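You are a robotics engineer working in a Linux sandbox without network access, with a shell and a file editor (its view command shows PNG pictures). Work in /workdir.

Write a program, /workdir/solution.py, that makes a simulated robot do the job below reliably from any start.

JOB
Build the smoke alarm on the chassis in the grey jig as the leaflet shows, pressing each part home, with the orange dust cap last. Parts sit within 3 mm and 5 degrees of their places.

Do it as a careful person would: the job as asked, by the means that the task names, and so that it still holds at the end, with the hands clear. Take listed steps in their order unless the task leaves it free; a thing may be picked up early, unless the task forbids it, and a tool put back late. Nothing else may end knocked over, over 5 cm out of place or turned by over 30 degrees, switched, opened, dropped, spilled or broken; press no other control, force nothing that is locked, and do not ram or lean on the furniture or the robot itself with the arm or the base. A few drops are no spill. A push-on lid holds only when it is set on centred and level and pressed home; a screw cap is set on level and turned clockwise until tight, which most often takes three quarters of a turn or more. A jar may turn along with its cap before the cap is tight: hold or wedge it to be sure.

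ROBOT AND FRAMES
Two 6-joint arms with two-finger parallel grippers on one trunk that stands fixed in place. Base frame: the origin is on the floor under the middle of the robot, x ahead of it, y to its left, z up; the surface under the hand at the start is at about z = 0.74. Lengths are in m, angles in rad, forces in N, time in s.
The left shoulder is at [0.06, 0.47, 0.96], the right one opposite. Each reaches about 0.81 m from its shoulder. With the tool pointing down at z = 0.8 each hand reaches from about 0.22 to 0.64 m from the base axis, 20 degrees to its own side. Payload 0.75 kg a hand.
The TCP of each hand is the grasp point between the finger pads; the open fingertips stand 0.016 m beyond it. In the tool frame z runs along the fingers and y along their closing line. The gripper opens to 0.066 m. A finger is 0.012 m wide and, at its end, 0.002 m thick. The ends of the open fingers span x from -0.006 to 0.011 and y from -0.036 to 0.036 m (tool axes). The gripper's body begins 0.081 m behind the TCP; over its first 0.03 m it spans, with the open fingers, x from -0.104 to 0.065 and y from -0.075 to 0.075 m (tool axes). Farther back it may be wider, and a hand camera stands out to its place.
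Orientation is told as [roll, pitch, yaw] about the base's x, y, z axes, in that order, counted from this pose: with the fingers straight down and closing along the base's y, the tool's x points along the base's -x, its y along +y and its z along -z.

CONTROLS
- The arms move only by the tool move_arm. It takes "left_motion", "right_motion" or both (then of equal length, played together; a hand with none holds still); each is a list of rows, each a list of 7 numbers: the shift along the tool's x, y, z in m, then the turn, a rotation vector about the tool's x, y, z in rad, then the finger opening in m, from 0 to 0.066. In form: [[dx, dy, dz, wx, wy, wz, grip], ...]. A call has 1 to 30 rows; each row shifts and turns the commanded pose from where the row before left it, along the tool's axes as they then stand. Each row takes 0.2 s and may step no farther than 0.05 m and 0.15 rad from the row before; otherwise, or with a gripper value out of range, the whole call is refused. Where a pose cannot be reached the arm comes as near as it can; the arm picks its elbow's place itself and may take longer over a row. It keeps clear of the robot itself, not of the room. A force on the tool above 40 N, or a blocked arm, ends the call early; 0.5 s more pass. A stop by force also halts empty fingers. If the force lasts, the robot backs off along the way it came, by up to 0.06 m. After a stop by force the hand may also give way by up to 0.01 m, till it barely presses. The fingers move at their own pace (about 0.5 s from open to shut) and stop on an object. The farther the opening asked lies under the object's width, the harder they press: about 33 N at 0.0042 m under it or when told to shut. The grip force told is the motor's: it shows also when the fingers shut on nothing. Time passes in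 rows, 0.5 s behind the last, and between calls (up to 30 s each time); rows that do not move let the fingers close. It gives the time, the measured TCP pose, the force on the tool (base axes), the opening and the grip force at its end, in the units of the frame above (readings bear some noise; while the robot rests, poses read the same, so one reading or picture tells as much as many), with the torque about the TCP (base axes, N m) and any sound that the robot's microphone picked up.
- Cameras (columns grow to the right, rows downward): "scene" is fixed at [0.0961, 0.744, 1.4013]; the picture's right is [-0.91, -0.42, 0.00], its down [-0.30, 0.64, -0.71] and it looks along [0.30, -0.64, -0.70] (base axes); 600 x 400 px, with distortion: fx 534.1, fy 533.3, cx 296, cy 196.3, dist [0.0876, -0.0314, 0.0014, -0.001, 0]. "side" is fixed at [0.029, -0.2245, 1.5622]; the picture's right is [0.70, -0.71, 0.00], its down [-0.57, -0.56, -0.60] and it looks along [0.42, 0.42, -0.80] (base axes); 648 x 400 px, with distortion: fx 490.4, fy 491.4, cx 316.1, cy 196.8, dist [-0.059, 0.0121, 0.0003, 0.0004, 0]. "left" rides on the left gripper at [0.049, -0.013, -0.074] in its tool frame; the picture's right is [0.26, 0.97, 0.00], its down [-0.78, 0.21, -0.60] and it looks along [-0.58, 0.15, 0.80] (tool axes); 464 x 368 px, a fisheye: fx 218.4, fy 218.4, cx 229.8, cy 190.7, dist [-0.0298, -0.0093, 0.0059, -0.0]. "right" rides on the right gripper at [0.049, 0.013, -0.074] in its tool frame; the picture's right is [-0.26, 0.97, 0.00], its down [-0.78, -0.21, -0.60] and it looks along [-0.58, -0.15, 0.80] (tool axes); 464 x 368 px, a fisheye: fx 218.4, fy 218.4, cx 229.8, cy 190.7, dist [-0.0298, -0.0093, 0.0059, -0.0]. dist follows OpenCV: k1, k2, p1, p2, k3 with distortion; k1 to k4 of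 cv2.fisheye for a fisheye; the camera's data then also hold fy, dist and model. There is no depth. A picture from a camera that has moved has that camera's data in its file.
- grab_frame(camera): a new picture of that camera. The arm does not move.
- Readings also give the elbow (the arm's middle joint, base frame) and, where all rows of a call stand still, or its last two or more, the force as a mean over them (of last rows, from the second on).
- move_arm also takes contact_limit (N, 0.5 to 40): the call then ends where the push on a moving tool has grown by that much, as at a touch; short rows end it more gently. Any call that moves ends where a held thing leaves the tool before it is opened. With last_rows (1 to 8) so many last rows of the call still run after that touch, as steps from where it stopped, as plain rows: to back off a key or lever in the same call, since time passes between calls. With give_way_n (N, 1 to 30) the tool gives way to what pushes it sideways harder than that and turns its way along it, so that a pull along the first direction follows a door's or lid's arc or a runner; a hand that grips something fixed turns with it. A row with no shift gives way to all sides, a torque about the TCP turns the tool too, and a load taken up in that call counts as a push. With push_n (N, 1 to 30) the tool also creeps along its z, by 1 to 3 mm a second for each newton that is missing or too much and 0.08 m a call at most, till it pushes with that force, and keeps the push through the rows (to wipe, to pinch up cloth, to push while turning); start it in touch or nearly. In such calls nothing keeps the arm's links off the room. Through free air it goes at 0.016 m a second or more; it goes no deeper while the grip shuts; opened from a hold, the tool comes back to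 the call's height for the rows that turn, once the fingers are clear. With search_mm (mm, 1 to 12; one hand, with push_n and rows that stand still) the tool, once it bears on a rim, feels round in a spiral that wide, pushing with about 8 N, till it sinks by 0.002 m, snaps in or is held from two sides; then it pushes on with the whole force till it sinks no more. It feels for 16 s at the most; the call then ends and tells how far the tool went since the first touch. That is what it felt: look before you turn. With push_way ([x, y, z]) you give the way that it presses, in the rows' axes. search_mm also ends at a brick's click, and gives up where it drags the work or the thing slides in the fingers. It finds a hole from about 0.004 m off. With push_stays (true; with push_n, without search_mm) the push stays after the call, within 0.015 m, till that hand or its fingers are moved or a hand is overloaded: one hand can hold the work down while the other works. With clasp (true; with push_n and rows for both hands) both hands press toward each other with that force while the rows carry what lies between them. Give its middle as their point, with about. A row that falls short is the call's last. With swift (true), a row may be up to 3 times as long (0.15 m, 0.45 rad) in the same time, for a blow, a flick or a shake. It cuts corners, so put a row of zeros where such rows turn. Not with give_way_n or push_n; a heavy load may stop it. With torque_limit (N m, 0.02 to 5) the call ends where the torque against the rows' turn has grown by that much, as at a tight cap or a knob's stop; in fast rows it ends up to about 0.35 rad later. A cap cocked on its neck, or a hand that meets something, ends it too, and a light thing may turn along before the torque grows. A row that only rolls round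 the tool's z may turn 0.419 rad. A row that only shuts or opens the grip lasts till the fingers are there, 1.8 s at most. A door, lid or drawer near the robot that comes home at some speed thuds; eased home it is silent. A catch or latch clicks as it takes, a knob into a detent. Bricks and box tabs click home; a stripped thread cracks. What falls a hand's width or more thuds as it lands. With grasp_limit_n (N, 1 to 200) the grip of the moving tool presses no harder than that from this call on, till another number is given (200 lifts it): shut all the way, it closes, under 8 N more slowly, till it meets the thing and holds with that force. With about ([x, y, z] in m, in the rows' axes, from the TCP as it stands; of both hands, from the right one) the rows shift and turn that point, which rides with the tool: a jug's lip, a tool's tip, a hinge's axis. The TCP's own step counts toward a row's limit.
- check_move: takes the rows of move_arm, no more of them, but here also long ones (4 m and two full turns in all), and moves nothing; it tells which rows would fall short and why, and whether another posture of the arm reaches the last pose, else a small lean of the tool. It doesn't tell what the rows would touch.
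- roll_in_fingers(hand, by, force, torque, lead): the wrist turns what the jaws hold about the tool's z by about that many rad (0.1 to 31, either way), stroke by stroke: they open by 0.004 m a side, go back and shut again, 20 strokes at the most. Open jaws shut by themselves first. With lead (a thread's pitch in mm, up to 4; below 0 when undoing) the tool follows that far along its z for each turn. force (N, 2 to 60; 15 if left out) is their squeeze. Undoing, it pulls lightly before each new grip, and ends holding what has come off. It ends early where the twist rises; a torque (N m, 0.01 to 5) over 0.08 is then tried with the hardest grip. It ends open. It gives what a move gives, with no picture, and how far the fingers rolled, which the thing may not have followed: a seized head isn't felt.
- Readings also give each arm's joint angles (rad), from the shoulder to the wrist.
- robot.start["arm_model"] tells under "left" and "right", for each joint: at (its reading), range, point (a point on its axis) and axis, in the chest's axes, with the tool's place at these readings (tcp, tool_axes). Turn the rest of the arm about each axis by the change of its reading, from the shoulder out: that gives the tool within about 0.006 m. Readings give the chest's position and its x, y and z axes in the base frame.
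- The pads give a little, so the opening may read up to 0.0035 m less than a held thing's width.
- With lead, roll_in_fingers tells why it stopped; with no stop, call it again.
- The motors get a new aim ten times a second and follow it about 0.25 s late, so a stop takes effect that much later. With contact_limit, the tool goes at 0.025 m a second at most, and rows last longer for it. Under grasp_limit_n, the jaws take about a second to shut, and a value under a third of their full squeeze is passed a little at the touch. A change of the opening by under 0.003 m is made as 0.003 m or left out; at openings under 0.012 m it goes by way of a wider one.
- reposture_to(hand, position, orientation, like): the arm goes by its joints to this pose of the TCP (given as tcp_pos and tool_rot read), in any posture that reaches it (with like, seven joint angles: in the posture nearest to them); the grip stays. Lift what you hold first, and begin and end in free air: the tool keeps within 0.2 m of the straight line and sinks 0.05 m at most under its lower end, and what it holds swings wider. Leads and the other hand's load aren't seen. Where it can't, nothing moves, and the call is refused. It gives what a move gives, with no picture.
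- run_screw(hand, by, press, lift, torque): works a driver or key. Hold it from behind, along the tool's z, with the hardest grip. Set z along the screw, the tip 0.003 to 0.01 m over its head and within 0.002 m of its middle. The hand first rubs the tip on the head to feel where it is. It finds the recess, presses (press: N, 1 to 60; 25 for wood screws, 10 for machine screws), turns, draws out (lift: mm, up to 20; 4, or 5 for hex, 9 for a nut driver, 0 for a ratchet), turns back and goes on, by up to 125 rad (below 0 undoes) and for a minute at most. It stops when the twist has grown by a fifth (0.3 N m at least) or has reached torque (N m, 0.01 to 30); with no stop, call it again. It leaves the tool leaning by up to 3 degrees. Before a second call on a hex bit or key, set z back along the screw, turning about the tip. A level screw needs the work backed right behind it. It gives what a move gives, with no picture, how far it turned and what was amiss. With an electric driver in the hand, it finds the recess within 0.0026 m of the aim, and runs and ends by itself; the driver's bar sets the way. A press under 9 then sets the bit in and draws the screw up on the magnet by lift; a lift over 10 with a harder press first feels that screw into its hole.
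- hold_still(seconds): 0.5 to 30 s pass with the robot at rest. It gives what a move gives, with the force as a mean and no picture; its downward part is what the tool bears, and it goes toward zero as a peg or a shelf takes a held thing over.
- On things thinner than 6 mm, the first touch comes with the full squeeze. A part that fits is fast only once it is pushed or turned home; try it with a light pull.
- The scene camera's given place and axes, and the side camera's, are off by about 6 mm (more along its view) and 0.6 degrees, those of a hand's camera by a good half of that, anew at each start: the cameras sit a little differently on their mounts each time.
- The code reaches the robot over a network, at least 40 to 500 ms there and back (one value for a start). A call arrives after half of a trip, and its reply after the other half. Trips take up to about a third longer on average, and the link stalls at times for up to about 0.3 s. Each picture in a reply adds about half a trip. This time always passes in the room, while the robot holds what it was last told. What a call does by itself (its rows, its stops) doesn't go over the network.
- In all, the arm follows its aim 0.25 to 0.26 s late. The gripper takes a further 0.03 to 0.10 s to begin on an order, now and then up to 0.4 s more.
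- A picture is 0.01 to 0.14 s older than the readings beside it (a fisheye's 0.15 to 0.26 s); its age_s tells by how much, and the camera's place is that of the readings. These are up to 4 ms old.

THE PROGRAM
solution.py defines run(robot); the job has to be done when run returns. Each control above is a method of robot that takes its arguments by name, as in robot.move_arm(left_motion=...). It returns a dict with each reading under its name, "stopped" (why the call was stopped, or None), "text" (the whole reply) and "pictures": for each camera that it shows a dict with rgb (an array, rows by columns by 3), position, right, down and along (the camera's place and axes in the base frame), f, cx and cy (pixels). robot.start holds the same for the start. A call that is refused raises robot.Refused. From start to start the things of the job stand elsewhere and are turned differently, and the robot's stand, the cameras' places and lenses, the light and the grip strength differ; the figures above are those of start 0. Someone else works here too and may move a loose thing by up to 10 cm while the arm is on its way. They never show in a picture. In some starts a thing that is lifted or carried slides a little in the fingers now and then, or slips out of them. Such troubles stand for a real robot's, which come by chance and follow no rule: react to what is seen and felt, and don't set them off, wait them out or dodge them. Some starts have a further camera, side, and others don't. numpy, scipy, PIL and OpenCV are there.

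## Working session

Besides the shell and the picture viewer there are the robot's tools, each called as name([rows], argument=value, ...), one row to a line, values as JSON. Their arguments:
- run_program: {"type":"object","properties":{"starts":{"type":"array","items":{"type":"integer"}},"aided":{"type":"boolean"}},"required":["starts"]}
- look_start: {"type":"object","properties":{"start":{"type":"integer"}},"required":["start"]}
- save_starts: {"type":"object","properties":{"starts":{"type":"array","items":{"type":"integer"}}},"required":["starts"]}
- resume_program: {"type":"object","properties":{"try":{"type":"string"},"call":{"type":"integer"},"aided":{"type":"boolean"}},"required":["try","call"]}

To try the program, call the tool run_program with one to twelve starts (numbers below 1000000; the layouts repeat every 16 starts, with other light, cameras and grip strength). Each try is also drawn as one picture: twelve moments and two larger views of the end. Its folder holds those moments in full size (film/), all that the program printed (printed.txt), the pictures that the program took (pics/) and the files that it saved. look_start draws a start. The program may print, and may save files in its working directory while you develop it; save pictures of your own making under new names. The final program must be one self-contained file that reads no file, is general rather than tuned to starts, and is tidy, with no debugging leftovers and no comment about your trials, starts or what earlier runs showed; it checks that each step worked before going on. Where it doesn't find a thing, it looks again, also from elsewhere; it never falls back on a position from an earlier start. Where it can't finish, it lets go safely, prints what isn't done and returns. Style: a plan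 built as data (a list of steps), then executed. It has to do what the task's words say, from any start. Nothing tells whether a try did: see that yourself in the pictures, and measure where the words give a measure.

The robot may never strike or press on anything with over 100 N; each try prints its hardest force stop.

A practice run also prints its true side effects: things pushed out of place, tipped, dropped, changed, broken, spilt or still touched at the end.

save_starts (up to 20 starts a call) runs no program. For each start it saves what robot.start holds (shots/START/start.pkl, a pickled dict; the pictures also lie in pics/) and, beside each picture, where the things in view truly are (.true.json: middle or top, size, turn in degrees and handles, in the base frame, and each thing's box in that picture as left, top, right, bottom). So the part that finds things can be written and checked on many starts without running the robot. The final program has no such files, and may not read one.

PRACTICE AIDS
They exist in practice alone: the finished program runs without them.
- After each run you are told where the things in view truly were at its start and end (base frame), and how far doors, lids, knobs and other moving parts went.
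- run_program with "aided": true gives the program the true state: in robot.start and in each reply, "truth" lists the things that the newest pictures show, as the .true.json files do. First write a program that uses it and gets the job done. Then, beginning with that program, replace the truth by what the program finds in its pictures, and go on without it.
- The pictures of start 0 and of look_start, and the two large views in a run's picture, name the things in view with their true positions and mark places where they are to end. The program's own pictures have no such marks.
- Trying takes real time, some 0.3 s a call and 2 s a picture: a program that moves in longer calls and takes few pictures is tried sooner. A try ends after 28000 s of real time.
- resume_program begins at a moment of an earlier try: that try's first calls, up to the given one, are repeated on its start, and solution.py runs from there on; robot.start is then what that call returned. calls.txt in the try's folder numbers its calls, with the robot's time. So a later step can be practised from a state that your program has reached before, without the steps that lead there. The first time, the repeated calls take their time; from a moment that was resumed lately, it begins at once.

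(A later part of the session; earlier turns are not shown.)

```bash
cd /workdir; cat src/j_fitter.py
```

```text
from i_scout import *  # dev

# ---------------------------------------------------------------- the plan


@dataclass
class Step:
    """One part to fit, with its lengths in mm and its forces in N.

    The seat is in the carrier's frame. The part meets its socket `travel` above the seat and is above
    all that it goes over from `clear` on. It is pushed in while it is held, with one force after another.
    If that does not bring it home, it is pressed at `top`, by fingertips `straddle` apart.
    """
    kind: Kind
    carrier: Kind
    seat: tuple
    travel: float
    clear: float
    pushes: tuple
    top: tuple = ()
    straddle: float = 0
    snaps: bool = True
    lying: bool = False

    def __post_init__(self):
        self.seat = frame(rx(-np.pi / 2 * self.lying), np.array(self.seat) * MM)
        self.travel, self.clear, self.straddle = self.travel * MM, self.clear * MM, self.straddle * MM
        self.top = np.array(self.top) * MM
        self.lean = (23 if self.pushes is FIRM else 45) * DEG


LIGHT, FIRM = (8,), (12, 22)
PLAN = [
    Step(BOARD, CHASSIS, (0, 0, 20.5), travel=6, clear=9, pushes=(), top=(0, 0, 5.5)),
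    Step(SENSOR, BOARD, (0, -6.8, 1.6), travel=4, clear=4, pushes=FIRM, top=(0, 0, 16)),
    Step(EMITTER, BOARD, (0, 6.8, 1.6), travel=4, clear=14, pushes=FIRM, top=(0, 0, 16)),
    Step(CELL, BOARD, (-30.5, 0, 10.7), travel=9, clear=12, pushes=FIRM, top=(0, -8, 0), lying=True),
    Step(HORN, BOARD, (30.6, 0, 1.6), travel=4, clear=4, pushes=FIRM, top=(0, 0, 14)),
    Step(CHAMBER, BOARD, (0, 0, 1.6), travel=3, clear=17, pushes=FIRM, top=(0, 0, 25.7)),
    Step(SCREEN, CHAMBER, (0, 0, 2.2), travel=23, clear=24, pushes=LIGHT, top=(0, 0, 19), straddle=34.5, snaps=False),
    Step(PIPE, CHASSIS, (19.55, -33.85, 16.8), travel=12.4, clear=13, pushes=LIGHT, snaps=False),
    Step(PLUNGER, CHASSIS, (-19.55, -33.85, 16.8), travel=12.4, clear=13, pushes=LIGHT, snaps=False),
    Step(COVER, CHASSIS, (0, 0, 17.4), travel=6.5, clear=33, pushes=LIGHT, top=(0, 0, 49)),
    Step(CAP, COVER, (0, 0, 30), travel=19, clear=19, pushes=LIGHT, top=(0, 0, 20.8)),
]

# ---------------------------------------------------------------- taking parts and fitting them

SLIDE = spread([MM, 0.15 * MM, MM], [1, 4, 1])
AIMS = np.array([(0, 0), (0, 0), (1.2, 0), (-1.2, 0), (0, 1), (0, -1), (2.2, 0), (-2.2, 0)]) * MM


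class Fitter(Scout):
    def __init__(self, robot):
        super().__init__(robot, [step.kind for step in PLAN])
        self.shunned, self.presses, self.misses = [], 0, 0

    def seat(self, step):
        return self.things[step.carrier].pose @ step.seat

    def offset(self, step):
        """The part's shift from its seat in the base's axes, and the angle between them."""
        pose, seat = self.things[step.kind].world_pose(), self.seat(step)
        angle = norm(logm(step.kind.alike(pose)[:, :3, :3] @ seat[:3, :3].T)).min()
        return pose[:3, 3] - seat[:3, 3], angle_between(pose[:3, 2], seat[:3, 2]) if step.kind.round else angle

    def sits(self, step, high, aside=2.8 * MM):
        """Whether the part is in its socket, at most that high over its seat."""
        shift, angle = self.offset(step)
        level = angle * min(step.kind.radius, 0.04) < high or step.kind.slender and angle < 20 * DEG
        return norm(shift[:2]) < aside and -6 * MM < shift[2] < high and level

    def heard_snap(self):
        return any(hand.snapped for hand in self.hands)

    # Taking and setting down

    def pick(self, part, transfer):
        hand, pinch = transfer.hand, transfer.pinch

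        def aim(height=0.0):
            return raised(part.pose @ transfer.grasp, height)

        def watch():
            if not hand.look().observe(part, self.near(part.middle)):
                raise Setback(f"the {part.name} is not where it was")

        hand.grip = pinch.opening
        top = apply(part.pose, part.kind.points)[:, 2].max() - aim()[2, 3]
        self.travel(hand, aim(top + 0.025))
        watch()
        hand.go(aim(top + 0.008), stride=0.006, still=2)
        watch()
        self.shunned.append(aim())
        hand.lower(lambda: aim(0.005), 1.5 * MM, radius=0.015)
        hand.look().observe(part, self.near(part.middle))
        hand.lower(aim, 0.8 * MM, radius=0.015)
        hand.set_grip(0, grasp_limit_n=pinch.squeeze)
        trace("gripped", hand.gap / MM, "hand in part", (inv(part.pose) @ hand.pose())[:3, 3] / MM, (aim()[:3, 3] - hand.pose()[:3, 3]) / MM, "lean", lean_of(hand.pose()) / DEG)  # dev
        hand.pinch = pinch
        if not hand.grips():
            raise Setback(f"the fingers missed the {part.name}")
        hand.take(part)
        hand.look().observe(part, self.near(hand.pose()[:3, 3]))
        hand.go(raised(hand.pose(), 0.03), stride=0.01)
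        self.gauge(hand, hand.in_camera(SLIDE, MM))
        self.shunned.pop()

    def gauge(self, hand, leeway):
        """Measures how the part lies in the fingers."""
        part, view = hand.held, hand.look()
        hand.check_grip()
        for slide in leeway, hand.in_camera(12 * SLIDE, 4 * MM):
            fit = view.match(part, self.near(hand.pose()[:3, 3]), slide)
            if fit.edges >= 0.6 and fit.colour > 0.3:
                self.belief.widen(part, slide)
                view.accept(part, fit)
                trace("in hand", apply(hand.in_hand(), hand.pinch.point) / MM, hand.in_hand()[:3, 2], hand.gap / MM); trace_truth(self, part)  # dev
                return
        raise Setback(f"the {part.name} has turned in the fingers")

    def has_slid(self, hand, view):
        """Whether the picture suggests that the part has moved in the fingers."""
        part = hand.held
        hand.check_grip()
        fit = view.match(part, self.near(hand.pose()[:3, 3]), hand.in_camera(SLIDE, 2 * MM))
        before, after = (view.lens.project(apply(T, part.kind.points)) for T in (part.pose, fit.pose))
        trace("SLID?", np.median(norm(after - before)), fit.edges)  # dev
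        return np.median(norm(after - before)) > 2.5 or fit.edges < 0.4

    def gauge_again(self, hand):
        """Measures the part in the fingers over a plain patch of the table."""
        spots = self.free_spots(0.03)
        poses = frame(hand.pose()[:3, :3], spots + 0.045 * UP)
        sight = hand.pose()[:3, 3] - hand.camera()[:3, 3]
        poses[:, :2, 3] += sight[:2] / sight[2] * 0.053
        cost = posture_cost(hand, poses, self.relief(), OPEN) + 10 * norm(spots - hand.pose()[:3, 3])
        if np.isfinite(cost).any():
            self.travel(hand, poses[cost.argmin()])
        self.gauge(hand, hand.in_camera(2 * SLIDE, 3 * MM))

    def release(self, hand):
        """Opens as widely as there is room for, and lifts the fingers clear of the part."""
        part, relief, opening = hand.held, self.relief(), hand.pinch.opening
        while opening > hand.pinch.width + RELEASE and relief.clearance(hand.pose(), finger_cloud(opening), 3) < 0:
            opening -= 2 * MM
        hand.relax()
        hand.let_go(spread(MM, 2))
        hand.set_grip(opening)
        top = apply(part.pose, part.kind.points)[:, 2].max()
        hand.go(raised(hand.pose(), max(top - hand.pose()[2, 3], 0) + 0.02), stride=0.008, free=False)

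    def put_down(self, hand, stops):
        """Sets the held part down at the easiest of the stops."""
        stops = np.concatenate([hand.held.kind.alike(stop) for stop in stops])
        cost = posture_cost(hand, hand.pose_for(stops), self.relief(), hand.pinch.width + RELEASE)
        if not cost.min() < 50:
            raise Setback(f"there is no place for the {hand.held.name}")
        stop = stops[cost.argmin()]
        self.travel(hand, raised(hand.pose_for(stop), 0.02))
        with contextlib.suppress(Setback):
            if self.has_slid(hand, hand.look()):
                self.gauge(hand, hand.in_camera(2 * SLIDE, 3 * MM))
        hand.go(raised(hand.pose_for(stop), 0.007), stride=0.006, still=2)
        hand.lower(lambda: raised(hand.pose_for(stop), -3 * MM), 3 * MM, point=hand.in_hand()[:3, 3])
        self.release(hand)

    def free_spots(self, radius, without=None):
        """Places on the table near the chassis with nothing within the radius."""
        bare = cv2.erode(self.open_table.astype(np.uint8), disc(radius / PITCH / 2 + 2)) > 0
        spots = GRID[::6, ::6][bare[::6, ::6]]
        spots = spots[(np.abs(spots - (0.42, self.base.middle[1], TABLE)) < (0.16, 0.24, 1)).all(1)]
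        return spots[self.relief(without).height(spots, int(radius / MM)) < TABLE + MM]

    def stops(self, part, downs):
        """Poses on free patches of the table where the part could be taken anew."""
        kind, spots = part.kind, self.free_spots(part.kind.radius + 0.018, part)
        chosen = list(spots[np.argsort(norm(spots - (0.33, 0, TABLE)))[:1]])
        while 0 < len(chosen) < min(9, len(spots)):
            chosen.append(spots[norm(spots[:, None] - chosen).min(1).argmax()])
        return [kind.resting(np.array(down), yaw, spot) for spot in chosen for down in set(map(tuple, downs))
                for yaw in ([0] if kind.round and down[2] else np.arange(0, 360, 22.5) * DEG)]

    def fetch(self, step):
        """Picks the part up, and sets it down again at a stop if it cannot go in as it is held."""
        part = self.things[step.kind]
        stops = self.stops(part, [part.nearest_rest()[0], part.kind.rests[0], STANDING])
        transfer = plan_transfer(self.hands, part, self.seat(step), step.lean, stops, self.relief(part), self.shunned)
        if transfer is None:
            raise Setback(f"no hand can take the {part.name}")
        self.pick(part, transfer)
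        if transfer.stop is not None:
            self.put_down(transfer.hand, [transfer.stop])

    # Fitting

    def insert(self, hand, step):
        """Lowers the held part into its socket and lets go; if it stays on the rim, lifts it for another try."""
        seats = step.kind.alike(self.seat(step))
        cost = fitting_cost(hand, hand.pose_for(seats), self.relief(), hand.pinch, step.lean)
        trace("fitting cost", cost.min(), "lean", lean_of(hand.pose_for(seats[cost.argmin()])) / DEG)  # dev
        if not cost.min() < 100:
            raise Setback(f"the {step.kind.name} cannot go in as it is held")
        spin = inv(self.seat(step)) @ seats[cost.argmin()]
        sight = hand.pose_for(seats[cost.argmin()]) @ inv(hand.fingers.pose)
        aside = rz(np.arctan2(sight[1, 2], sight[0, 2])) @ np.r_[AIMS[self.misses % len(AIMS)], 0]

        def aim(height):
            return shifted(hand.pose_for(self.seat(step) @ spin), aside + height * UP)

        def watch():
            self.observe_alarm(view := hand.look(), self.base.middle)
            hand.check_grip()
            trace("OFFSET", self.offset(step)[0] / MM, self.offset(step)[1] / DEG, hand.snapped); trace_truth(self, hand.held)  # dev
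            return view

        self.travel(hand, aim(step.clear + 0.024))
        if self.has_slid(hand, watch()):
            self.gauge_again(hand)
            self.travel(hand, aim(step.clear + 0.024))
            watch()
        hand.go(aim(step.clear + 0.01), stride=0.006, still=2)
        if self.has_slid(hand, watch()):
            self.gauge(hand, hand.in_camera(SLIDE, 3 * MM))
        trace("DESCEND", aside / MM)  # dev
        foot = apply(hand.in_hand(), step.kind.middle) + hand.pose()[2, :3] * -0.5 * step.kind.radius * (not step.kind.radius > 0.04)
        hand.lower(lambda: aim(-4 * MM), 0.5 * MM, step.travel + 5 * MM, foot, 0 if step.kind.round else step.kind.radius, watch)
        watch()
        if self.offset(step)[0][2] < step.travel + 2 * MM:
            for force in step.pushes:
                if not hand.snapped:
                    hand.press(force, foot)
            if self.has_slid(hand, watch()) and not hand.snapped:
                self.gauge(hand, hand.in_camera(0.1 * SLIDE, 3 * MM))
            trace("DEPTH", self.offset(step)[0] / MM, hand.snapped)  # dev
            if hand.snapped or self.offset(step)[0][2] < min(3 + 0.3 * self.misses, 5) * MM:
                self.presses = 0
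                return self.release(hand)
        self.misses += 1
        hand.relax()
        hand.go(raised(hand.pose(), step.clear + 0.015 - self.offset(step)[0][2]), stride=0.006, free=False)
        if self.misses % 2:
            self.gauge_again(hand)

    def press_home(self, step):
        """Presses on the part with the fingertips, harder and harder until it snaps or they slip."""
        part = self.things[step.kind]
        spin, lean = np.meshgrid(np.arange(0, 360, 15) * DEG, np.arange(-30, 31, 5) * DEG)
        poses = frame(rz(spin) @ ry(lean) @ DOWN, apply(part.pose, step.top) + 2 * MM * UP).reshape(-1, 4, 4)
        relief = self.relief(part)
        cost = np.array([posture_cost(hand, poses, relief, step.straddle) + 3 * (lean.ravel() / 0.3) ** 2
                         + 0.2 * norm(hand.solve(poses)[0] - hand.joints) for hand in self.hands])
        index, best = np.unravel_index(cost.argmin(), cost.shape)
        hand, R = self.hands[index], poses[best, :3, :3]
        corner = np.array([-4 * MM * np.clip(R[2, 0] / 0.1, -1, 1), 0, 0])

        def aim(height):
            top = step.kind.alike(part.pose) @ np.r_[step.top, 1]
            return frame(R, top[top[:, 2].argmax(), :3] + height * UP - R @ corner)

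        hand.grip = step.straddle
        self.presses += 1
        self.travel(hand, aim(0.022))
        self.observe_alarm(hand.look(), self.base.middle)
        hand.go(aim(0.008), stride=0.006, still=2)
        self.observe_alarm(hand.look(), self.base.middle)
        hand.lower(lambda: aim(-5 * MM), 0.8 * MM, 6 * MM, corner)
        touch = hand.pose()[:3, 3]
        trace("tip at", (touch - aim(0)[:3, 3]) / MM, "lean", lean_of(hand.pose()) / DEG)  # dev
        for force in (13, 20, 26, 32) if step.snaps else (10,):
            if not hand.snapped and norm((hand.pose()[:3, 3] - touch)[:2]) < 0.2 * step.kind.radius + MM:
                hand.press(force, corner)
                trace("tip at", (hand.pose()[:3, 3] - aim(0)[:3, 3]) / MM, hand.snapped)  # dev
        hand.relax()
        hand.go(raised(hand.pose(), 0.03), stride=0.01, free=False)

    def settle(self, step):
        """Notes the part as fitted; from now on it goes with its carrier."""
        part = self.things[step.kind]
        part.fitted = True
        part.tie(self.things[step.carrier], self.seat(step), spread([0.6 * MM, 0.6 * MM, 0.2 * MM], [0.2, 0.2, 1.5]))
        trace("DONE", step.kind.name, self.heard_snap()); trace_truth(self, part)  # dev

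    def recover(self):
        """Gets the hands clear, and sets down what one of them still holds."""
        for hand in self.hands:
            if hand in self.parked:
                continue
            hand.set_grip(hand.grip)
            if hand.held and not hand.grips():
                part = hand.held
                hand.let_go(spread(8 * MM, 20))
                part.pose = part.kind.resting(part.kind.rests[0], 0, part.middle, self.support(part.kind, part.middle))
            if not hand.held and hand.grip == 0 and hand.gap > 2 * MM:
                hand.set_grip(hand.gap + RELEASE)
            hand.go(raised(hand.pose(), max(TABLE + 0.07 - hand.pose()[2, 3], 0.01)), stride=0.01, free=False)
            if hand.held:
                self.put_down(hand, self.stops(hand.held, hand.held.kind.rests[:2]))

    def advance(self, step):
        """Makes the one move that the part's state calls for, and notes if that has brought it home."""
        part = self.things[step.kind]
        if part.holder:
            self.insert(part.holder, step)
        else:
            self.find(part)
            if not step.snaps and self.sits(step, 2.8 * MM):
                return self.settle(step)
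            if not self.sits(step, 7 * MM) or not (self.heard_snap() or step.top.size and self.presses < 2):
                for hand in self.hands:
                    hand.snapped = False
                return self.fetch(step)
            if not self.heard_snap():
                self.press_home(step)
        if self.heard_snap() and not part.holder and self.sits(step, 7 * MM, 4 * MM):
            self.settle(step)

    def fit(self, step):
        self.shunned, self.presses, self.misses = [], 0, 0
        for hand in self.hands:
            hand.snapped = False
        self.persist(lambda: self.advance(step), lambda: self.things[step.kind].fitted, 20)

    def persist(self, move, done, tries):
        """Repeats a move until it has done its work, recovering from each setback."""
        reason = "it took too many moves"
        for _ in range(tries):
            try:
                move()
            except Setback as setback:
                reason = setback
                trace("SETBACK", setback)  # dev
                with contextlib.suppress(Setback):
                    self.recover()
            if done():
                return
        raise Setback(reason)

    def withdraw(self):
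        """Leaves the hands empty and clear."""
        with contextlib.suppress(Setback):
            if any(hand.held for hand in self.hands):
                self.recover()
        for hand in self.hands:
            with contextlib.suppress(Setback):
                if hand.held:
                    self.release(hand)
                self.park(hand)


def run(robot):
    robot = Spy(robot)  # dev
    fitter = Fitter(robot)
    try:
        fitter.persist(fitter.survey, lambda: fitter.open_table is not None, 3)
        fitter.fit = dev_fit(fitter); PLAN[:] = dev_plan(fitter, PLAN)  # dev
        for step in PLAN:
            fitter.fit(step)
    except Setback as reason:
        print(f"Stopped, because {reason}. Not fitted:", ", ".join(p.name for p in fitter.parts if not p.fitted))
    fitter.withdraw()
    trace_end()  # dev
```

```bash
cd /workdir; cat src/a_geometry.py src/e_hand.py
```

```text
import contextlib
import functools
import itertools
from dataclasses import dataclass, field

import cv2
import numpy as np
from scipy.spatial import ConvexHull
from scipy.spatial.transform import Rotation

cv2.setNumThreads(1)

# ---------------------------------------------------------------- geometry

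MM = 1e-3
DEG = np.pi / 180
UP = np.array([0.0, 0.0, 1.0])
DOWN = np.diag([-1.0, 1.0, -1.0])
TABLE = 0.74
OPEN = 0.066


def turn(axis, angle):
    """Rotation about one coordinate axis; takes arrays of angles too."""
    angle = np.asarray(angle, float)
    i, j = (axis + 1) % 3, (axis + 2) % 3
    R = np.zeros(angle.shape + (3, 3))
    R[..., axis, axis] = 1
    R[..., i, i] = R[..., j, j] = np.cos(angle)
    R[..., j, i] = np.sin(angle)
    R[..., i, j] = -np.sin(angle)
    return R


def rx(angle):
    return turn(0, angle)


def ry(angle):
    return turn(1, angle)


def rz(angle):
    return turn(2, angle)


def expm(vector):
    return cv2.Rodrigues(np.asarray(vector, float))[0]


def logm(R):
    return Rotation.from_matrix(R).as_rotvec()


def norm(vector):
    return np.linalg.norm(vector, axis=-1)


def angle_between(a, b):
    return np.arctan2(norm(np.cross(a, b)), np.dot(a, b))


def swing(a, b):
    """The smallest rotation that takes direction a to direction b."""
    axis = np.cross(a, b)
    if norm(axis) < 1e-9:
        axis = np.cross(a, [0.6, 0.48, 0.64])
    return expm(axis / norm(axis) * angle_between(a, b))


def frame(R=np.eye(3), p=(0, 0, 0)):
    R, p = np.asarray(R), np.asarray(p)
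    T = np.zeros(np.broadcast_shapes(R.shape[:-2], p.shape[:-1]) + (4, 4))
    T[..., :3, :3], T[..., :3, 3], T[..., 3, 3] = R, p, 1
    return T


def inv(T):
    return frame(T[:3, :3].T, -T[:3, :3].T @ T[:3, 3])


def apply(T, points):
    return np.asarray(points) @ T[:3, :3].T + T[:3, 3]


def shifted(T, by):
    return frame(p=by) @ T


def raised(T, by):
    return shifted(T, by * UP)


def moved(T, step, pivot):
    """T after a step of three shifts and three turns about the pivot."""
    R = expm(step[3:])
    return frame(R, pivot + step[:3] - R @ pivot) @ T


def step_to(T, origin, pivot):
    """The step about the pivot that takes origin to T."""
    D = T @ inv(origin)
    return np.r_[apply(D, pivot) - pivot, logm(D[:3, :3])]


def spread(metres, degrees):
    """Covariance of a pose from one or three deviations of place and of turn."""
    return np.diag(np.r_[np.ones(3) * metres, np.ones(3) * degrees * DEG] ** 2)


# ---------------------------------------------------------------- kinematics

SIDE = {"left": -1, "right": 1}
UPPER_ARM = np.array([0.05955, 0.0, 0.3])
FOREARM = 0.3
WRIST_TO_TCP = 0.1997
WRIST_AXES = np.array([[0.0, 0, 1], [0, 1, 0], [-1, 0, 0]])


def shoulder(side):
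    return np.array([0.06, -SIDE[side] * 0.47, 0.96])


def forward(side, q):
    """The TCP for joint angles: waist, shoulder, elbow, forearm, wrist, roll."""
    upper = rz(q[0]) @ ry(q[1])
    fore = upper @ ry(q[2] - np.pi / 2)
    R = fore @ rx(q[3]) @ ry(q[4]) @ rx(q[5]) @ WRIST_AXES
    return frame(R, shoulder(side) + upper @ UPPER_ARM + FOREARM * fore[:, 0] + WRIST_TO_TCP * R[:, 2])


def inverse(side, T, longest=1.0):
    """Joint angles for one or many TCP poses, and the wrist's distance from the shoulder."""
    wrist = T[..., :3, 3] - WRIST_TO_TCP * T[..., :3, 2] - shoulder(side)
    reach, upper, crook = np.minimum(norm(wrist), longest), norm(UPPER_ARM), np.arctan2(UPPER_ARM[0], UPPER_ARM[2])
    lift = np.arccos(np.clip((upper ** 2 + reach ** 2 - FOREARM ** 2) / (2 * upper * reach), -1, 1))
    bend = np.arccos(np.clip((upper ** 2 + FOREARM ** 2 - reach ** 2) / (2 * upper * FOREARM), -1, 1))
    waist = np.arctan2(wrist[..., 1], wrist[..., 0])
    pitch = np.arccos(wrist[..., 2] / norm(wrist)) - lift - crook
    elbow = np.pi - bend + crook
    M = np.swapaxes(rz(waist) @ ry(pitch + elbow - np.pi / 2), -1, -2) @ T[..., :3, :3] @ WRIST_AXES.T
    return np.stack([waist, pitch, elbow, np.arctan2(M[..., 1, 0], -M[..., 2, 0]),
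                     np.arccos(np.clip(M[..., 0, 0], -1, 1)), np.arctan2(M[..., 0, 1], M[..., 0, 2])], -1), reach


def jacobian(pose_at, at, pivot):
    """Steps about the pivot for a unit change of each argument of pose_at."""
    base, columns = inv(pose_at(at)), []
    for nudge in np.eye(len(at)) * 1e-6:
        D = pose_at(at + nudge) @ base
        columns.append(np.r_[apply(D, pivot) - pivot, D[2, 1], D[0, 2], D[1, 0]] / 1e-6)
    return np.array(columns).T
from d_world import *  # dev

# ---------------------------------------------------------------- arms

TIPS = frame(p=(0.0025, 0, 0.016))
STIFFNESS = np.array([43.0, 265, 227, 10, 37, 10])
ARM_DOUBT = np.r_[[0.04] * 6, [0.002, 0.002, 0.002, 0.004, 0.004, 0.004], [0.006] * 3, [0.002] * 3, [0.004] * 3]
ZEROS, PLAY, BASE_SHIFT, LENS_SHIFT, LENS_TURN = slice(6), slice(6, 12), slice(12, 15), slice(15, 18), slice(18, 21)


class Setback(Exception):
    """Something did not go as planned; the step is taken up again."""


def lead(q, heading):
    """How far the command has to lie from the joints to outweigh gravity, and friction along the heading."""
    elbow = UPPER_ARM @ ry(q[1])[0]
    hand = 0.8 * FOREARM * np.sin(q[1] + q[2]) + 0.06
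    sag = np.array([0, 0.005 + 0.0275 * (elbow + hand), 0.03 * hand, 0, 0, 0])
    return (np.array([4.0, 0, 0, 2.5, 2, 4]) * 1e-3 + 0.7 * sag) * heading - sag


class Hand:
    """One arm with its gripper and camera. Its frame lies between the fingertips.

    The errors are those of the joints' zeros, the joints' play, the base's place and the camera's mount.
    """

    def __init__(self, robot, belief, side):
        self.robot, self.belief, self.side = robot, belief, side
        self.errors = np.zeros(len(ARM_DOUBT))
        belief.join(self, np.diag(ARM_DOUBT ** 2))
        self.grip, self.held, self.pinch, self.snapped = OPEN, None, None, False
        self.stopped = None
        self.read(robot.start)
        self.command = self.joints + lead(self.joints, 0)
        self.mount, self.looks = inv(forward(side, self.joints)) @ View(robot.start["pictures"][side]).stated, 1
        self.fingers = Thing(belief, Kind("fingers", finger_solids(OPEN)))
        self.fingers.put(inv(self.mount) @ TIPS, spread(3 * MM, 0.4), self)
        self.last_seen_at = self.joints

    def read(self, reply):
        R = Rotation.from_euler("xyz", reply[self.side + "_tool_rot"]).as_matrix() @ DOWN
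        self.joints = inverse(self.side, frame(R, reply[self.side + "_tcp_pos"]))[0]
        self.gap = reply[self.side + "_finger_gap"]
        self.force = np.array(reply[self.side + "_ft_force"])
        self.listen(reply)

    def listen(self, reply):
        self.snapped |= any(sound in str(reply.get("heard")) for sound in ("snap", "click"))

    def correct(self, change):
        self.errors = self.errors + change

    def lens_on_tool(self, errors):
        return self.mount @ frame(expm(errors[LENS_TURN]), errors[LENS_SHIFT])

    def camera(self, joints=None, errors=None):
        joints = self.joints if joints is None else joints
        errors = self.errors if errors is None else errors
        tool = forward(self.side, joints + errors[ZEROS] + errors[PLAY])
        return shifted(tool @ self.lens_on_tool(errors), errors[BASE_SHIFT])

    def pose(self, joints=None):
        return self.camera(joints) @ self.fingers.pose

    def solve(self, T):
        """The joint readings at which the hand is at T, and the reach that this takes."""
        tool = shifted(T @ inv(self.lens_on_tool(self.errors) @ self.fingers.pose), -self.errors[BASE_SHIFT])
        joints, reach = inverse(self.side, tool, 0.599)
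        return joints - self.errors[ZEROS] - self.errors[PLAY], reach

    def strain(self, T, spare=0.0):
        """A cost for the posture at T: infinite without that much reach to spare, and high near the limits."""
        q, reach = self.solve(T)
        q = np.moveaxis(q, -1, 0)
        ahead = T[..., 0, 3] - (WRIST_TO_TCP + TIPS[2, 3]) * T[..., 0, 2] - spare
        allowed = ((reach < 0.596 - spare) & (reach > 0.24 + spare) & (q[1] < 1.18 - 3 * spare) & (ahead > 0.215)
                   & (np.abs(q[3]) < 2.1 - 10 * spare) & (np.abs(q[4] - 1.15) < 1 - 6 * spare)
                   & (np.abs(q[5]) < 3 - 10 * spare))
        cost = (np.maximum(reach - 0.565, 0) / 0.018) ** 2 + (np.maximum(0.33 - reach, 0) / 0.06) ** 2
        cost += (np.maximum(0.5 - q[4], 0) / 0.25) ** 2 + 0.05 * q[5] ** 2 + 0.2 * q[3] ** 2
        return np.where(allowed, cost, np.inf)

    def look(self):
        self.listen(reply := self.robot.grab_frame(camera=self.side))
        picture = reply["pictures"][self.side]
        self.looks += 1
        mount, pivot = inv(forward(self.side, self.joints)) @ View(picture).stated, self.mount[:3, 3]
        self.mount = moved(self.mount, step_to(mount, self.mount, pivot) / self.looks, pivot)
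        view = View(picture, self)
        kept = 0.85 * np.exp(-np.abs(view.joints - self.last_seen_at).sum() / 0.7)
        play = np.arange(self.slot.start, self.slot.stop)[PLAY]
        self.errors[PLAY] *= kept
        self.belief.covariance[play] *= kept
        self.belief.covariance[:, play] *= kept
        self.belief.covariance[play, play] += (1 - kept ** 2) * ARM_DOUBT[PLAY] ** 2
        self.joints = self.last_seen_at = view.joints
        self.fingers.solids = view.fingers
        trace_view(view)  # dev
        return view

    def find_fingers(self, view):
        """Shifts the model of the fingers until it covers the dark part of the picture."""
        grey = view.rgb.max(-1)
        dark = np.where(grey < 0.45 * np.percentile(grey[view.lens.clear], 75), 1, -2) * view.lens.clear

        def overlap(pose):
            return dark[Canvas(view, (0, 0, *view.lens.size), 1).draw([(view.fingers, pose)]).face > 0].sum()

        pose = stated = inv(self.mount) @ TIPS
        for stride in np.array([5, 4, 3, 3, 2, 2, 1, 1]) * MM:
            for axis in pose[:3, :3].T:
                pose = max((shifted(pose, axis * stride * way) for way in (0, -1, 1)), key=overlap)
        self.fingers.put(pose, spread(2 * MM, 0.4), self)
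        self.errors[LENS_SHIFT] = stated[:3, 3] - pose[:3, 3]

    def follow(self, path, still=1, free=True):
        """Plays a path of joint readings. In free air, what a joint is left short of is learnt."""
        commands, at, heading = [self.command], self.joints, np.zeros(6)
        for q in path:
            moving = np.abs(q - at) > 6e-4
            heading, at = np.where(moving, np.sign(q - at), heading), np.where(moving, q, at)
            commands.append(np.where(moving, q + lead(q, heading), commands[-1]))
        before = self.joints
        ran = self.play(commands[1:] + commands[-1:] * still)
        ran = ran and not (free and norm(self.force) > 27)
        if free and ran:
            share = 1.0 if norm(at - before) > 0.15 else 0.6
            self.command = self.command + share * np.abs(heading) * (self.joints - at)
        trace_move(self, before, path, commands, heading, not ran, free)  # dev
        if free and not ran:
            raise Setback(self.stopped or "a hand did not get where it was sent")

    def play(self, commands, **options):
        """Sends joint commands as rows; tells whether they all ran."""
        rows = []
        for a, b in zip([self.command] + commands, commands):
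            for pieces in itertools.count(1):
                poses = [forward(self.side, q) for q in np.linspace(a, b, pieces + 1)]
                steps = [inv(A) @ B for A, B in zip(poses, poses[1:])]
                steps = np.array([np.r_[step[:3, 3], logm(step[:3, :3])] for step in steps])
                if norm(steps[:, :3]).max() < 0.049 and norm(steps[:, 3:]).max() < 0.148:
                    break
            rows += [[*map(float, step), self.grip] for step in steps]
        for first in range(0, len(rows), 30):
            try:
                reply = self.robot.move_arm(**{self.side + "_motion": rows[first:first + 30]}, **options)
            except self.robot.Refused as refusal:
                raise Setback(f"a move was refused: {refusal}") from refusal
            self.read(reply)
            trace_reply(reply)  # dev
            self.stopped = reply["stopped"]
            if reply["stopped"] or "out of reach" in reply["text"]:
                self.command = self.joints + (0 if reply["stopped"] else lead(self.joints, 0))
                return False
        self.command = commands[-1]
        return True

    def line(self, start, goal, stride):
        """Joint readings that take the tips along a straight line while the wrist turns evenly."""
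        a, b = self.pose(start), goal
        end = self.solve(goal)[0]
        count = int(max(norm(b[:3, 3] - a[:3, 3]) / stride, norm(end - start) / 0.135)) + 1
        path = []
        for share in np.arange(1, count + 1) / count:
            q = start + share * (end - start)
            on_line = frame(self.pose(q)[:3, :3], a[:3, 3] + share * (b[:3, 3] - a[:3, 3]))
            bent, reach = self.solve(on_line)
            path.append(bent if 0.25 < reach < 0.598 and np.abs(bent - q).max() < 0.4 else q)
        return path

    def go(self, *poses, stride=0.035, **options):
        path = [self.joints]
        for T in poses:
            path += self.line(path[-1], T, stride)
        if norm(self.pose(path[-2])[:3, 3] - poses[-1][:3, 3]) > 0.008 or norm(path[-1] - path[-2]) > 0.04:
            path[-1:] = [path[-2] + share * (path[-1] - path[-2]) for share in (0.65, 0.92, 1)]
        self.follow(path[1:], **options)

    def lag(self):
        return forward(self.side, self.command)[:3, 3] - forward(self.side, self.joints)[:3, 3]

    def lower(self, aim, tolerance, gate=0.0, point=(0, 0, 0), radius=0.0, watch=None):
        """Creeps down to the pose that aim gives, or until the hand is held up.

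        The point has to be in line within the tolerance as it passes the gate, a height over the aim, and less
        so above and below it. The joints stick and jump, so the steps are small and the wrist alone steers.
        """
        start = self.lag()
        for count in range(70):
            if watch and count % 2:
                watch()
            pivot, lag = apply(self.pose(), point), self.lag() - start
            error = step_to(aim(), self.pose(), pivot)
            height, off = -error[2], norm(error[[0, 1, 5]] * (1, 1, radius))
            allowed = tolerance * (1 + count / 40) + 0.15 * abs(height - gate)
            trace("    creep", count, (-error[:3] / MM).round(1), error[5] / DEG, "lag", (lag / MM).round(1), self.force)  # dev
            if (height < 0.5 * MM and off < allowed) or lag[2] < -8 * MM or norm(lag[:2]) > 12 * MM:
                break
            sink = min(np.clip(0.25 * abs(height - gate), MM, 3 * MM), height + 0.3 * MM) * (off < allowed)
            command = inverse(self.side, raised(forward(self.side, self.command), -sink))[0]
            if off > 0.6 * (allowed if height < gate else tolerance):
                wrist = jacobian(self.pose, self.joints, pivot)[[0, 1, 5], 3:]
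                command[3:] += 0.5 * np.linalg.solve(wrist.T @ wrist + 1e-3 * np.eye(3), wrist.T @ error[[0, 1, 5]])
            if not self.play([command] * 2):
                raise Setback(self.stopped or "a pose was out of reach")

    def press(self, force, point=(0, 0, 0)):
        """Pushes down at a point of the hand's frame by commanding the soft joints past it, and eases off."""
        strain = -force * jacobian(self.pose, self.joints, apply(self.pose(), point))[2] / STIFFNESS
        end = self.joints + lead(self.joints, np.tanh(strain / 0.01)) + strain
        self.play(list(np.linspace(self.command, end, 9)[1:]) + [end] * 2)
        trace("press", force, self.force)  # dev
        self.relax()

    def relax(self):
        self.play(list(np.linspace(self.command, self.joints + lead(self.joints, 0), 4)[1:]))

    def set_grip(self, opening, **options):
        self.grip = float(np.clip(opening, 0, OPEN))
        self.play([self.command] * 2, **options)

    def grips(self):
        return max(self.pinch.width - self.pinch.give, 1.2 * MM) < self.gap < self.pinch.width + 2.5 * MM

    def check_grip(self):
        if not self.grips():
            raise Setback(f"the {self.held.name} has left the fingers")

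    def in_camera(self, covariance, drop=0.0):
        """A covariance in the hand's axes, and a further deviation up or down, in the camera's axes."""
        axes, up = np.kron(np.eye(2), self.fingers.pose[:3, :3]), np.r_[self.camera()[2, :3], 0, 0, 0]
        return axes @ covariance @ axes.T + np.outer(up, up) * drop ** 2

    def take(self, part):
        """Notes the part as held: the pads have squared it and pushed it to their middle."""
        pose, closing = inv(self.pose()) @ part.pose, np.eye(3)[1]
        across = pose[:3, self.pinch.axis]
        if part.kind.round and self.pinch.axis != 2:
            across = closing - pose[:3, 2] * pose[1, 2]
        pinched = apply(pose, self.pinch.point)
        pose = moved(pose, np.r_[0, -pinched[1], 0, logm(swing(across * np.sign(across[1]), closing))], pinched)
        part.put(self.fingers.pose @ pose, self.in_camera(spread([MM, 0.4 * MM, MM], [1.5, 3, 1.5])), self)
        self.held = part

    def let_go(self, covariance):
        part, self.held = self.held, None
        part.put(part.world_pose(), covariance)

    def in_hand(self):
        return inv(self.fingers.pose) @ self.held.pose

    def pose_for(self, target):
        """Where the hand has to be for what it holds to be at the target."""
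        return target @ inv(self.in_hand())
```

```bash
cd /workdir; cat src/f_planner.py src/g_survey.py src/h_bench.py
```

```text
from e_hand import *  # dev

# ---------------------------------------------------------------- room for the hands, and grasps

AREA = np.array([[0.1, -0.7], [1.0, 0.7]])


def finger_cloud(opening):
    """Points on the outside of the fingers, in the hand's frame."""
    sections = [(0, -5, 5, 2), (-7, -7.5, 6.5, 4.2), (-15, -10.2, 8.2, 6.6), (-25, -13.7, 10.3, 9.8),
                (-38, -18.2, 13, 13.8), (-54, -24, 16.4, 18.8), (-70, -29.7, 24.7, 24)]
    return np.array([(x, side * (opening / MM / 2 - 0.096 * z + out), z) for z, x0, x1, thick in sections
                     for x in (x0, (x0 + x1) / 2, x1) for out in (0, thick) for side in (-1, 1)]) * MM


BODY_CLOUD = np.array(
    [(x, y, z) for z in (-97, -127) for x in (-106, -65, -22, 20, 62) for y in (-75, -37, 0, 37, 75)]
    + [(x, y, -82) for x in (35, 60) for y in (-25, 25)]
    + [(x, y, z) for z in (-170, -215, -250) for x in (-40, 40) for y in (-40, 40)]) * MM


class Relief:
    """The height of what stands on the table, millimetre by millimetre."""

    def __init__(self, ground, things):
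        self.fine = ground.copy()
        for thing in things:
            for solid in thing.kind.solids:
                points = apply(thing.pose, solid.points)
                cells = np.round((points[:, 1::-1] - AREA[0, ::-1]) / MM).astype(np.int32)
                x, y, width, height = cv2.boundingRect(cells)
                patch = self.fine[max(y, 0):y + height, max(x, 0):x + width]
                mask = np.zeros(patch.shape, np.float32)
                if mask.size:
                    cv2.fillConvexPoly(mask, cv2.convexHull(cells) - (max(x, 0), max(y, 0)), points[:, 2].max())
                    np.maximum(patch, mask, out=patch)
        self.grown = {}

    def height(self, points, margin):
        """The greatest height within the margin, in mm, of each point."""
        if margin not in self.grown:
            kernel = disc(margin) if margin < 8 else np.ones((2 * margin + 1,) * 2, np.uint8)
            self.grown[margin] = cv2.dilate(self.fine, kernel)
        cells = np.clip(((points[..., :2] - AREA[0]) / MM + 0.5).astype(int), 0, np.array(self.fine.shape) - 1)
        return self.grown[margin][cells[..., 0], cells[..., 1]]

    def clearance(self, poses, cloud, margin):
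        """How far the cloud stays above everything, for each pose."""
        points = cloud @ np.swapaxes(poses[..., :3, :3], -1, -2) + poses[..., None, :3, 3]
        return (points[..., 2] - self.height(points, margin)).min(-1)


def bare_table():
    return np.full(np.round((AREA[1] - AREA[0]) / MM).astype(int), TABLE, np.float32)


def lean_of(poses):
    return np.arccos(np.clip(-poses[..., 2, 2], -1, 1))


def posture_cost(hand, poses, relief, opening, spare=0.0):
    """What it costs to have the hand at each pose; infinite where it cannot be."""
    cost = np.full(poses.shape[:-2], np.inf)
    steep = lean_of(poses) < 58 * DEG
    cost[steep] = hand.strain(poses[steep], spare)
    able = np.isfinite(cost)
    poses, fingers = poses[able], finger_cloud(opening)
    room = np.where(relief.clearance(poses, BODY_CLOUD, 22) < 4 * MM, np.inf, 0)
    for margin, least, penalty in ((1, 0.4 * MM, 60), (3, 0.4 * MM, 2), (6, 0.4 * MM, 0.7), (1, 2 * MM, 0.5)):
        room += penalty * (relief.clearance(poses, fingers, margin) < least)
    room[(fingers @ poses[:, 2, :3].T + poses[:, 2, 3]).min(0) < TABLE + 0.4 * MM] = np.inf
    sight = np.arccos(-poses[:, 2, :3] @ [-0.5, 0, 0.866])
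    cost[able] += room + (lean_of(poses) / (30 * DEG)) ** 2 + (np.maximum(sight - 45 * DEG, 0) / (30 * DEG)) ** 2
    return cost


def fitting_cost(hand, poses, relief, pinch, lean, spare=0.0):
    """The same at a seat, where the hand opens little and should not lean by more than that."""
    cost = posture_cost(hand, poses, relief, pinch.width + RELEASE, spare)
    return 2 * cost + 0.5 * np.maximum(lean_of(poses) - lean, 0) / DEG


RELEASE = 8 * MM
SPARE = 10 * MM


class Grasps:
    """The hand poses of one pinch in the part's frame. Those of one column are all one to a round part."""

    def __init__(self, kind, pinch):
        self.kind, self.pinch = kind, pinch
        spins = np.arange(0, 360, 15) if kind is COVER or kind.round and pinch.axis != 2 else np.array([0, 180])
        leans = np.arange(-180, 180, 7.5) if len(kind.rests) > 1 else np.arange(-45, 46, 7.5)
        depths = np.array([2.5, 0, -2][:2 + kind.slender]) * MM
        spin, lean, depth = np.meshgrid(spins * DEG, leans * DEG, depths, indexing="ij")
        R = swing(np.eye(3)[1], np.eye(3)[pinch.axis]) @ rz(spin) @ ry(lean) @ DOWN
        shape = (len(spins), -1) if kind.round and pinch.axis != 2 else (1, -1)
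        self.poses = frame(R, pinch.point + depth[..., None] * R[..., 2]).reshape(*shape, 4, 4)
        self.shallow = 0.08 * (depths[0] - depth).reshape(shape) ** 2 / MM ** 2

    def taking(self, hands, part_poses, relief):
        """Costs by part pose, hand, row and column."""
        poses = np.array(part_poses)[:, None, None] @ self.poses
        costs = [posture_cost(hand, poses, relief, self.pinch.opening, SPARE / 2) for hand in hands]
        return np.stack(costs, 1) + self.shallow

    def fitting(self, hands, seat, relief, lean):
        poses = (seat[None] if self.kind.round else self.kind.alike(seat))[:, None, None] @ self.poses
        return np.stack([fitting_cost(hand, poses, relief, self.pinch, lean, SPARE).min((0, 1)) for hand in hands])


@dataclass
class Transfer:
    """One pick: which hand takes the part how, and where it goes if that is not yet its seat."""
    hand: Hand
    pinch: Pinch
    grasp: np.ndarray
    stop: np.ndarray = None


def plan_transfer(hands, thing, seat, lean, stops, relief, shunned):
    """The first transfer of the cheapest chain that brings the thing to its seat by way of the stops."""
    sets = [Grasps(thing.kind, pinch) for pinch in thing.kind.pinches]
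    starts = [grasps.taking(hands, [thing.pose], relief)[0] for grasps in sets]
    for (grasps, start), tried in itertools.product(zip(sets, starts), shunned):
        likeness = np.einsum("...ij,ij", (thing.pose @ grasps.poses)[..., :3, :3], tried[:3, :3])
        start += 4 * (likeness > 1 + 2 * np.cos(25 * DEG))
    start = np.concatenate([start.min(1) for start in starts], -1)
    onward = np.concatenate([grasps.fitting(hands, seat, relief, lean) for grasps in sets], -1)
    via, regrasp = np.full(onward.shape, -1), 30 if thing.kind.slender else 7
    if not (start + onward).min() < regrasp + 3 and len(stops):
        between = np.array([np.concatenate([grasps.taking(hands, [stop], relief)[0].min(1) for grasps in sets], -1)
                            for stop in stops])
        for _ in range(3):
            through = between + (between + onward).min((1, 2))[:, None, None] + regrasp
            via = np.where(through.min(0) < onward, through.argmin(0), via)
            onward = np.minimum(through.min(0), onward)
    total = start + onward
    if not np.isfinite(total.min()):
        return None
    hand, column = np.unravel_index(total.argmin(), total.shape)
    stop = stops[via[hand, column]] if via[hand, column] >= 0 else None
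    trace("plan", thing.name, hands[hand].side, "cost", total.min(), start[hand, column], "via", stop is not None and apply(stop, thing.kind.middle) / MM)  # dev
    for grasps, start in zip(sets, starts):
        if column < start.shape[2]:
            return Transfer(hands[hand], grasps.pinch, grasps.poses[start[hand, :, column].argmin(), column], stop)
        column -= start.shape[2]
from f_planner import *  # dev

# ---------------------------------------------------------------- the table from above

PITCH = 2 * MM
GRID = np.stack(np.meshgrid(*[np.arange(low + PITCH / 2, high, PITCH) for low, high in AREA.T], TABLE + 8 * MM,
                            indexing="ij"), -1)[:, :, 0]
OVERHEAD = View({"rgb": np.zeros((160, 160, 3)), "f": 1 / PITCH, "cx": 79.5, "cy": 79.5, "position": (0, 0, TABLE + 1),
                 "right": (0, 1, 0), "down": (1, 0, 0), "along": (0, 0, -1)})


def tone(image):
    return np.log(image.astype(np.float32) + 25)


def hues(tones):
    """Tones with their common part, the brightness, played down."""
    return tones - 0.85 * tones.mean(-1, keepdims=True)


def square(side):
    return np.ones((int(side / PITCH) | 1,) * 2, np.uint8)


class Chart:
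    """Pictures of the hands' cameras laid flat on the table and joined."""

    def __init__(self, views):
        self.views, self.weights = views, []
        self.bare = np.zeros(GRID.shape[:2], bool)
        total, summed = np.full(self.bare.shape, 1e-6, np.float32), np.zeros(GRID.shape, np.float32)
        for view in views:
            X = apply(inv(view.camera), GRID)
            pixels = view.lens.project(X).astype(np.float32)
            fingers = Canvas(view, (0, 0, *view.lens.size), 1).draw([(view.fingers, view.hand.fingers.pose)])
            shown = cv2.erode((view.lens.clear & (fingers.face == 0)).astype(np.uint8), disc(5), borderValue=0)
            fade = np.minimum(cv2.distanceTransform(shown, cv2.DIST_L2, 3) / 15, 1)
            layer = cv2.remap(tone(view.rgb), pixels, None, cv2.INTER_LINEAR)
            weight = cv2.remap(fade, pixels, None, cv2.INTER_LINEAR) * (0.3 / norm(X).astype(np.float32)) ** 10
            both = np.minimum(weight, total) > 0.01
            if both.any():
                layer -= np.median(layer[both] - summed[both] / total[both, None], 0)
            summed += layer * weight[..., None]
            total += weight
            self.weights.append(weight)
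            self.bare |= cv2.remap(self.plain(view, shown), pixels, None, cv2.INTER_NEAREST) > 0
        self.seen = total > 1e-3
        self.image = summed / total[..., None]
        self.image[~self.seen] = np.median(self.image[self.seen], 0)

    @staticmethod
    def plain(view, shown):
        """The wide, even stretches of a picture."""
        soft = blur(tone(view.rgb), 1.3)
        slope = norm(np.dstack([cv2.Sobel(soft, -1, 1, 0), cv2.Sobel(soft, -1, 0, 1)])) / 8
        even = (slope < 0.03) & (view.rgb.max(-1) > 50) & (view.rgb.min(-1) < 235)
        even = cv2.erode(even.astype(np.uint8), disc(3)) & shown
        _, labels, stats, _ = cv2.connectedComponentsWithStats(even, connectivity=4)
        return cv2.dilate(even & (stats[:, cv2.CC_STAT_AREA] > 3000)[labels], disc(4))

    def views_of(self, place):
        """The views that show the place, the best first."""
        cell = tuple(np.clip(((place[:2] - AREA[0]) / PITCH).astype(int), 0, np.array(self.bare.shape) - 1))
        order = np.argsort([-weight[cell] for weight in self.weights])
        return [self.views[i] for i in order if self.weights[i][cell] > 1e-3]

    def resemblance(self, kind, poses, sigma):
        """How much each cell looks like the kind from above, pose by pose."""
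        half = int(kind.radius / PITCH + 2 * sigma + 2)
        window = (80 - half, 80 - half, 80 + half, 80 + half)
        disk = cv2.circle(np.zeros((2 * half,) * 2, np.float32), (half, half), half, 1, -1)
        picture = cv2.copyMakeBorder(band(hues(self.image), sigma), half, half - 1, half, half - 1, cv2.BORDER_CONSTANT)
        energy = cv2.matchTemplate((picture * picture).sum(-1), disk, cv2.TM_CCORR)
        for pose in poses:
            canvas = Canvas(OVERHEAD, window, 2).draw([(kind.solids, inv(OVERHEAD.camera) @ pose)])
            cover = canvas.cover()
            outline = cv2.convexHull(cv2.findNonZero((cover > 0.2).astype(np.uint8)))
            lit = (1 - cover) * (1 - 0.35 * blur(cv2.fillConvexPoly(0 * cover, outline, 1), 2))
            match = 0
            for ground in (WOOD, PINK) if kind.radius < 0.04 else (WOOD,):
                model = canvas.image(canvas.dyed(ground)) + lit[..., None] * np.float32(ground)
                model = band(hues(tone(model)), sigma) * disk[..., None]
                both = 2 * cv2.matchTemplate(picture, model, cv2.TM_CCORR) / (energy + (model * model).sum())
                match = np.maximum(match, both)
            yield match * self.seen

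    def candidates(self, kind, odds, count):
        """The places that look most like the kind, weighted by the odds, with their scores."""
        sigma = max(0.9, kind.radius / PITCH / 14)
        best = odds * functools.reduce(np.maximum, self.resemblance(kind, kind.ways_to_rest(step=60), sigma))
        places = []
        for _ in range(count):
            cell = np.unravel_index(best.argmax(), best.shape)
            places.append((float(best[cell]), GRID[cell]))
            best = best * (norm(GRID - GRID[cell]) > max(kind.radius, 0.016))
        return places

    def fixture(self, kind, odds):
        """The score and pose of a wide, flat thing that looks nearly the same from both ends."""
        yaws, scores = np.arange(0, 180, 10) * DEG, []
        for sigma in (kind.radius / PITCH / 14, 1.0):
            maps = odds * np.array(list(self.resemblance(kind, [kind.resting(STANDING, yaw) for yaw in yaws], sigma)))
            index, *cell = np.unravel_index(maps.argmax(), maps.shape)
            yaw, place = yaws[index], GRID[tuple(cell)]
            yaws = yaw + np.add.outer((0, 180), np.arange(-7, 8)).ravel() * DEG
            odds = norm(GRID - place) < 0.02
            scores.append(maps.max())
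        return scores[0], kind.resting(STANDING, yaw, place)


def footprints(things, margin):
    covered = Relief(bare_table(), things).fine[::2, ::2] > TABLE
    return cv2.dilate(covered.astype(np.uint8), disc(margin / PITCH)) > 0


def unknown_heights(explained):
    """Unknown things are taken as 6 cm high and, if they are wide, as rising away from the robot like the leaflet."""
    on_table = np.logical_or.accumulate(explained & (GRID[..., 0] > 0.2))
    unknown = cv2.morphologyEx((on_table & ~explained).astype(np.uint8), cv2.MORPH_OPEN, square(0.03))
    wide = cv2.dilate(cv2.morphologyEx(unknown, cv2.MORPH_OPEN, square(0.15)), square(0.008))
    height = np.maximum(0.06 * unknown, np.minimum(1.4 * PITCH * np.cumsum(wide, 0) * wide, 0.27))
    return TABLE + np.kron(height, np.ones((2, 2))).astype(np.float32)
from g_survey import *  # dev

# ---------------------------------------------------------------- the bench, and moving over it


class Bench:
    """What stands where, and the ways of the hands between it all."""

    def __init__(self, robot, kinds):
        self.belief = Belief()
        self.hands = [Hand(robot, self.belief, side) for side in SIDE]
        self.things = {kind: Thing(self.belief, kind) for kind in (CHASSIS, HOLDER, REST, *kinds)}
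        self.base, self.fixtures = self.things[CHASSIS], [self.things[HOLDER], self.things[REST]]
        self.parts = [self.things[kind] for kind in kinds]
        for fixture in self.fixtures:
            fixture.solids = fixture.solids[1:]
        self.ground = bare_table() + 0.07
        self.open_table = self.explained = None
        self.parked = set()

    def standing(self):
        return [thing for thing in self.things.values() if thing.pose is not None and not thing.holder]

    def near(self, point, distance=0.06):
        """The things that may show beside the point in a picture."""
        return ([thing for thing in self.standing() if norm(thing.middle - point) < distance + thing.kind.radius]
                + [hand.held for hand in self.hands if hand.held])

    def relief(self, without=None):
        return Relief(self.ground, [thing for thing in self.standing() if thing is not without])

    def explain(self, things):
        """Strikes the things off the map of what is unknown."""
        self.explained = self.explained | footprints(things, 0.014)
        self.ground = unknown_heights(self.explained)

    def clear_along(self, hand, path, relief, margin):
        poses = np.array([hand.pose(q) for q in path])
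        cloud = finger_cloud(hand.gap)
        if hand.held:
            cloud = np.vstack([cloud, apply(hand.in_hand(), hand.held.kind.points)])
        return min(relief.clearance(poses, cloud, margin).min(), relief.clearance(poses, BODY_CLOUD, 20).min())

    def travel(self, hand, goal):
        """Goes up as far as the way needs, across, and down to the goal."""
        for other in self.hands:
            if other is not hand:
                self.park(other)
        self.parked.discard(hand)
        relief, start = self.relief(), hand.pose()
        for height in np.arange(min(start[2, 3], goal[2, 3]), TABLE + 0.25, 0.01):
            first, second = (raised(T, max(height - T[2, 3], 0)) for T in (start, goal))
            begin = hand.solve(first)[0]
            if self.clear_along(hand, [begin] + hand.line(begin, second, 0.012), relief, 15) > 0.016:
                break
        way = [first] * int(first[2, 3] > start[2, 3] + MM) + [second] * int(second[2, 3] > goal[2, 3] + MM)
        hand.go(*way, goal, still=2)

    def park(self, hand):
        if hand not in self.parked:
            start = hand.pose()
            rest = frame(rz(SIDE[hand.side] * 0.3) @ DOWN, (0.33, -SIDE[hand.side] * 0.40, 0.96))
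            hand.go(raised(start, max(TABLE + 0.11 - start[2, 3], 0.002)), rest, still=0)
            self.parked.add(hand)

    def viewpoint(self, hands, point, distance, unlike=()):
        """The best hand and pose to see the point from, along none of the given lines of sight."""
        spin, lean = np.meshgrid(np.arange(0, 360, 15) * DEG, np.arange(-45, 46, 7.5) * DEG)
        R = (rz(spin) @ ry(lean) @ DOWN).reshape(-1, 3, 3)
        poses = frame(R, point - R @ [0.004 + 0.25 * distance, 0, distance])
        relief, options = self.relief(), []
        room = np.minimum(relief.clearance(poses, finger_cloud(OPEN), 15), relief.clearance(poses, BODY_CLOUD, 25))
        for hand in hands:
            sight = point - (poses @ inv(hand.fingers.pose))[:, :3, 3]
            sight /= norm(sight)[:, None]
            cost = hand.strain(poses) + (np.arccos(-sight[:, 2]) / (35 * DEG)) ** 2 + 0.5 * (lean.ravel() / 0.5) ** 2
            cost += 0.4 * norm(hand.solve(poses)[0] - hand.joints) + (hand in self.parked)
            cost[room < 0.014] = np.inf
            for line in unlike:
                cost += 6 * np.maximum(1 - np.arccos(np.clip(sight @ line, -1, 1)) / (40 * DEG), 0)
            options.append((cost.min(), hand, poses[cost.argmin()]))
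        cost, hand, pose = min(options, key=lambda option: option[0])
        if np.isfinite(cost):
            return hand, pose
        if distance > 0.3:
            raise Setback("there is no room to look")
        return self.viewpoint(hands, point, distance + 0.025, unlike)

    def look_at(self, point, distance, hands=None, unlike=()):
        hand, pose = self.viewpoint(hands or self.hands, point, distance, unlike)
        hand.grip = OPEN
        self.travel(hand, pose)
        return hand.look()
```

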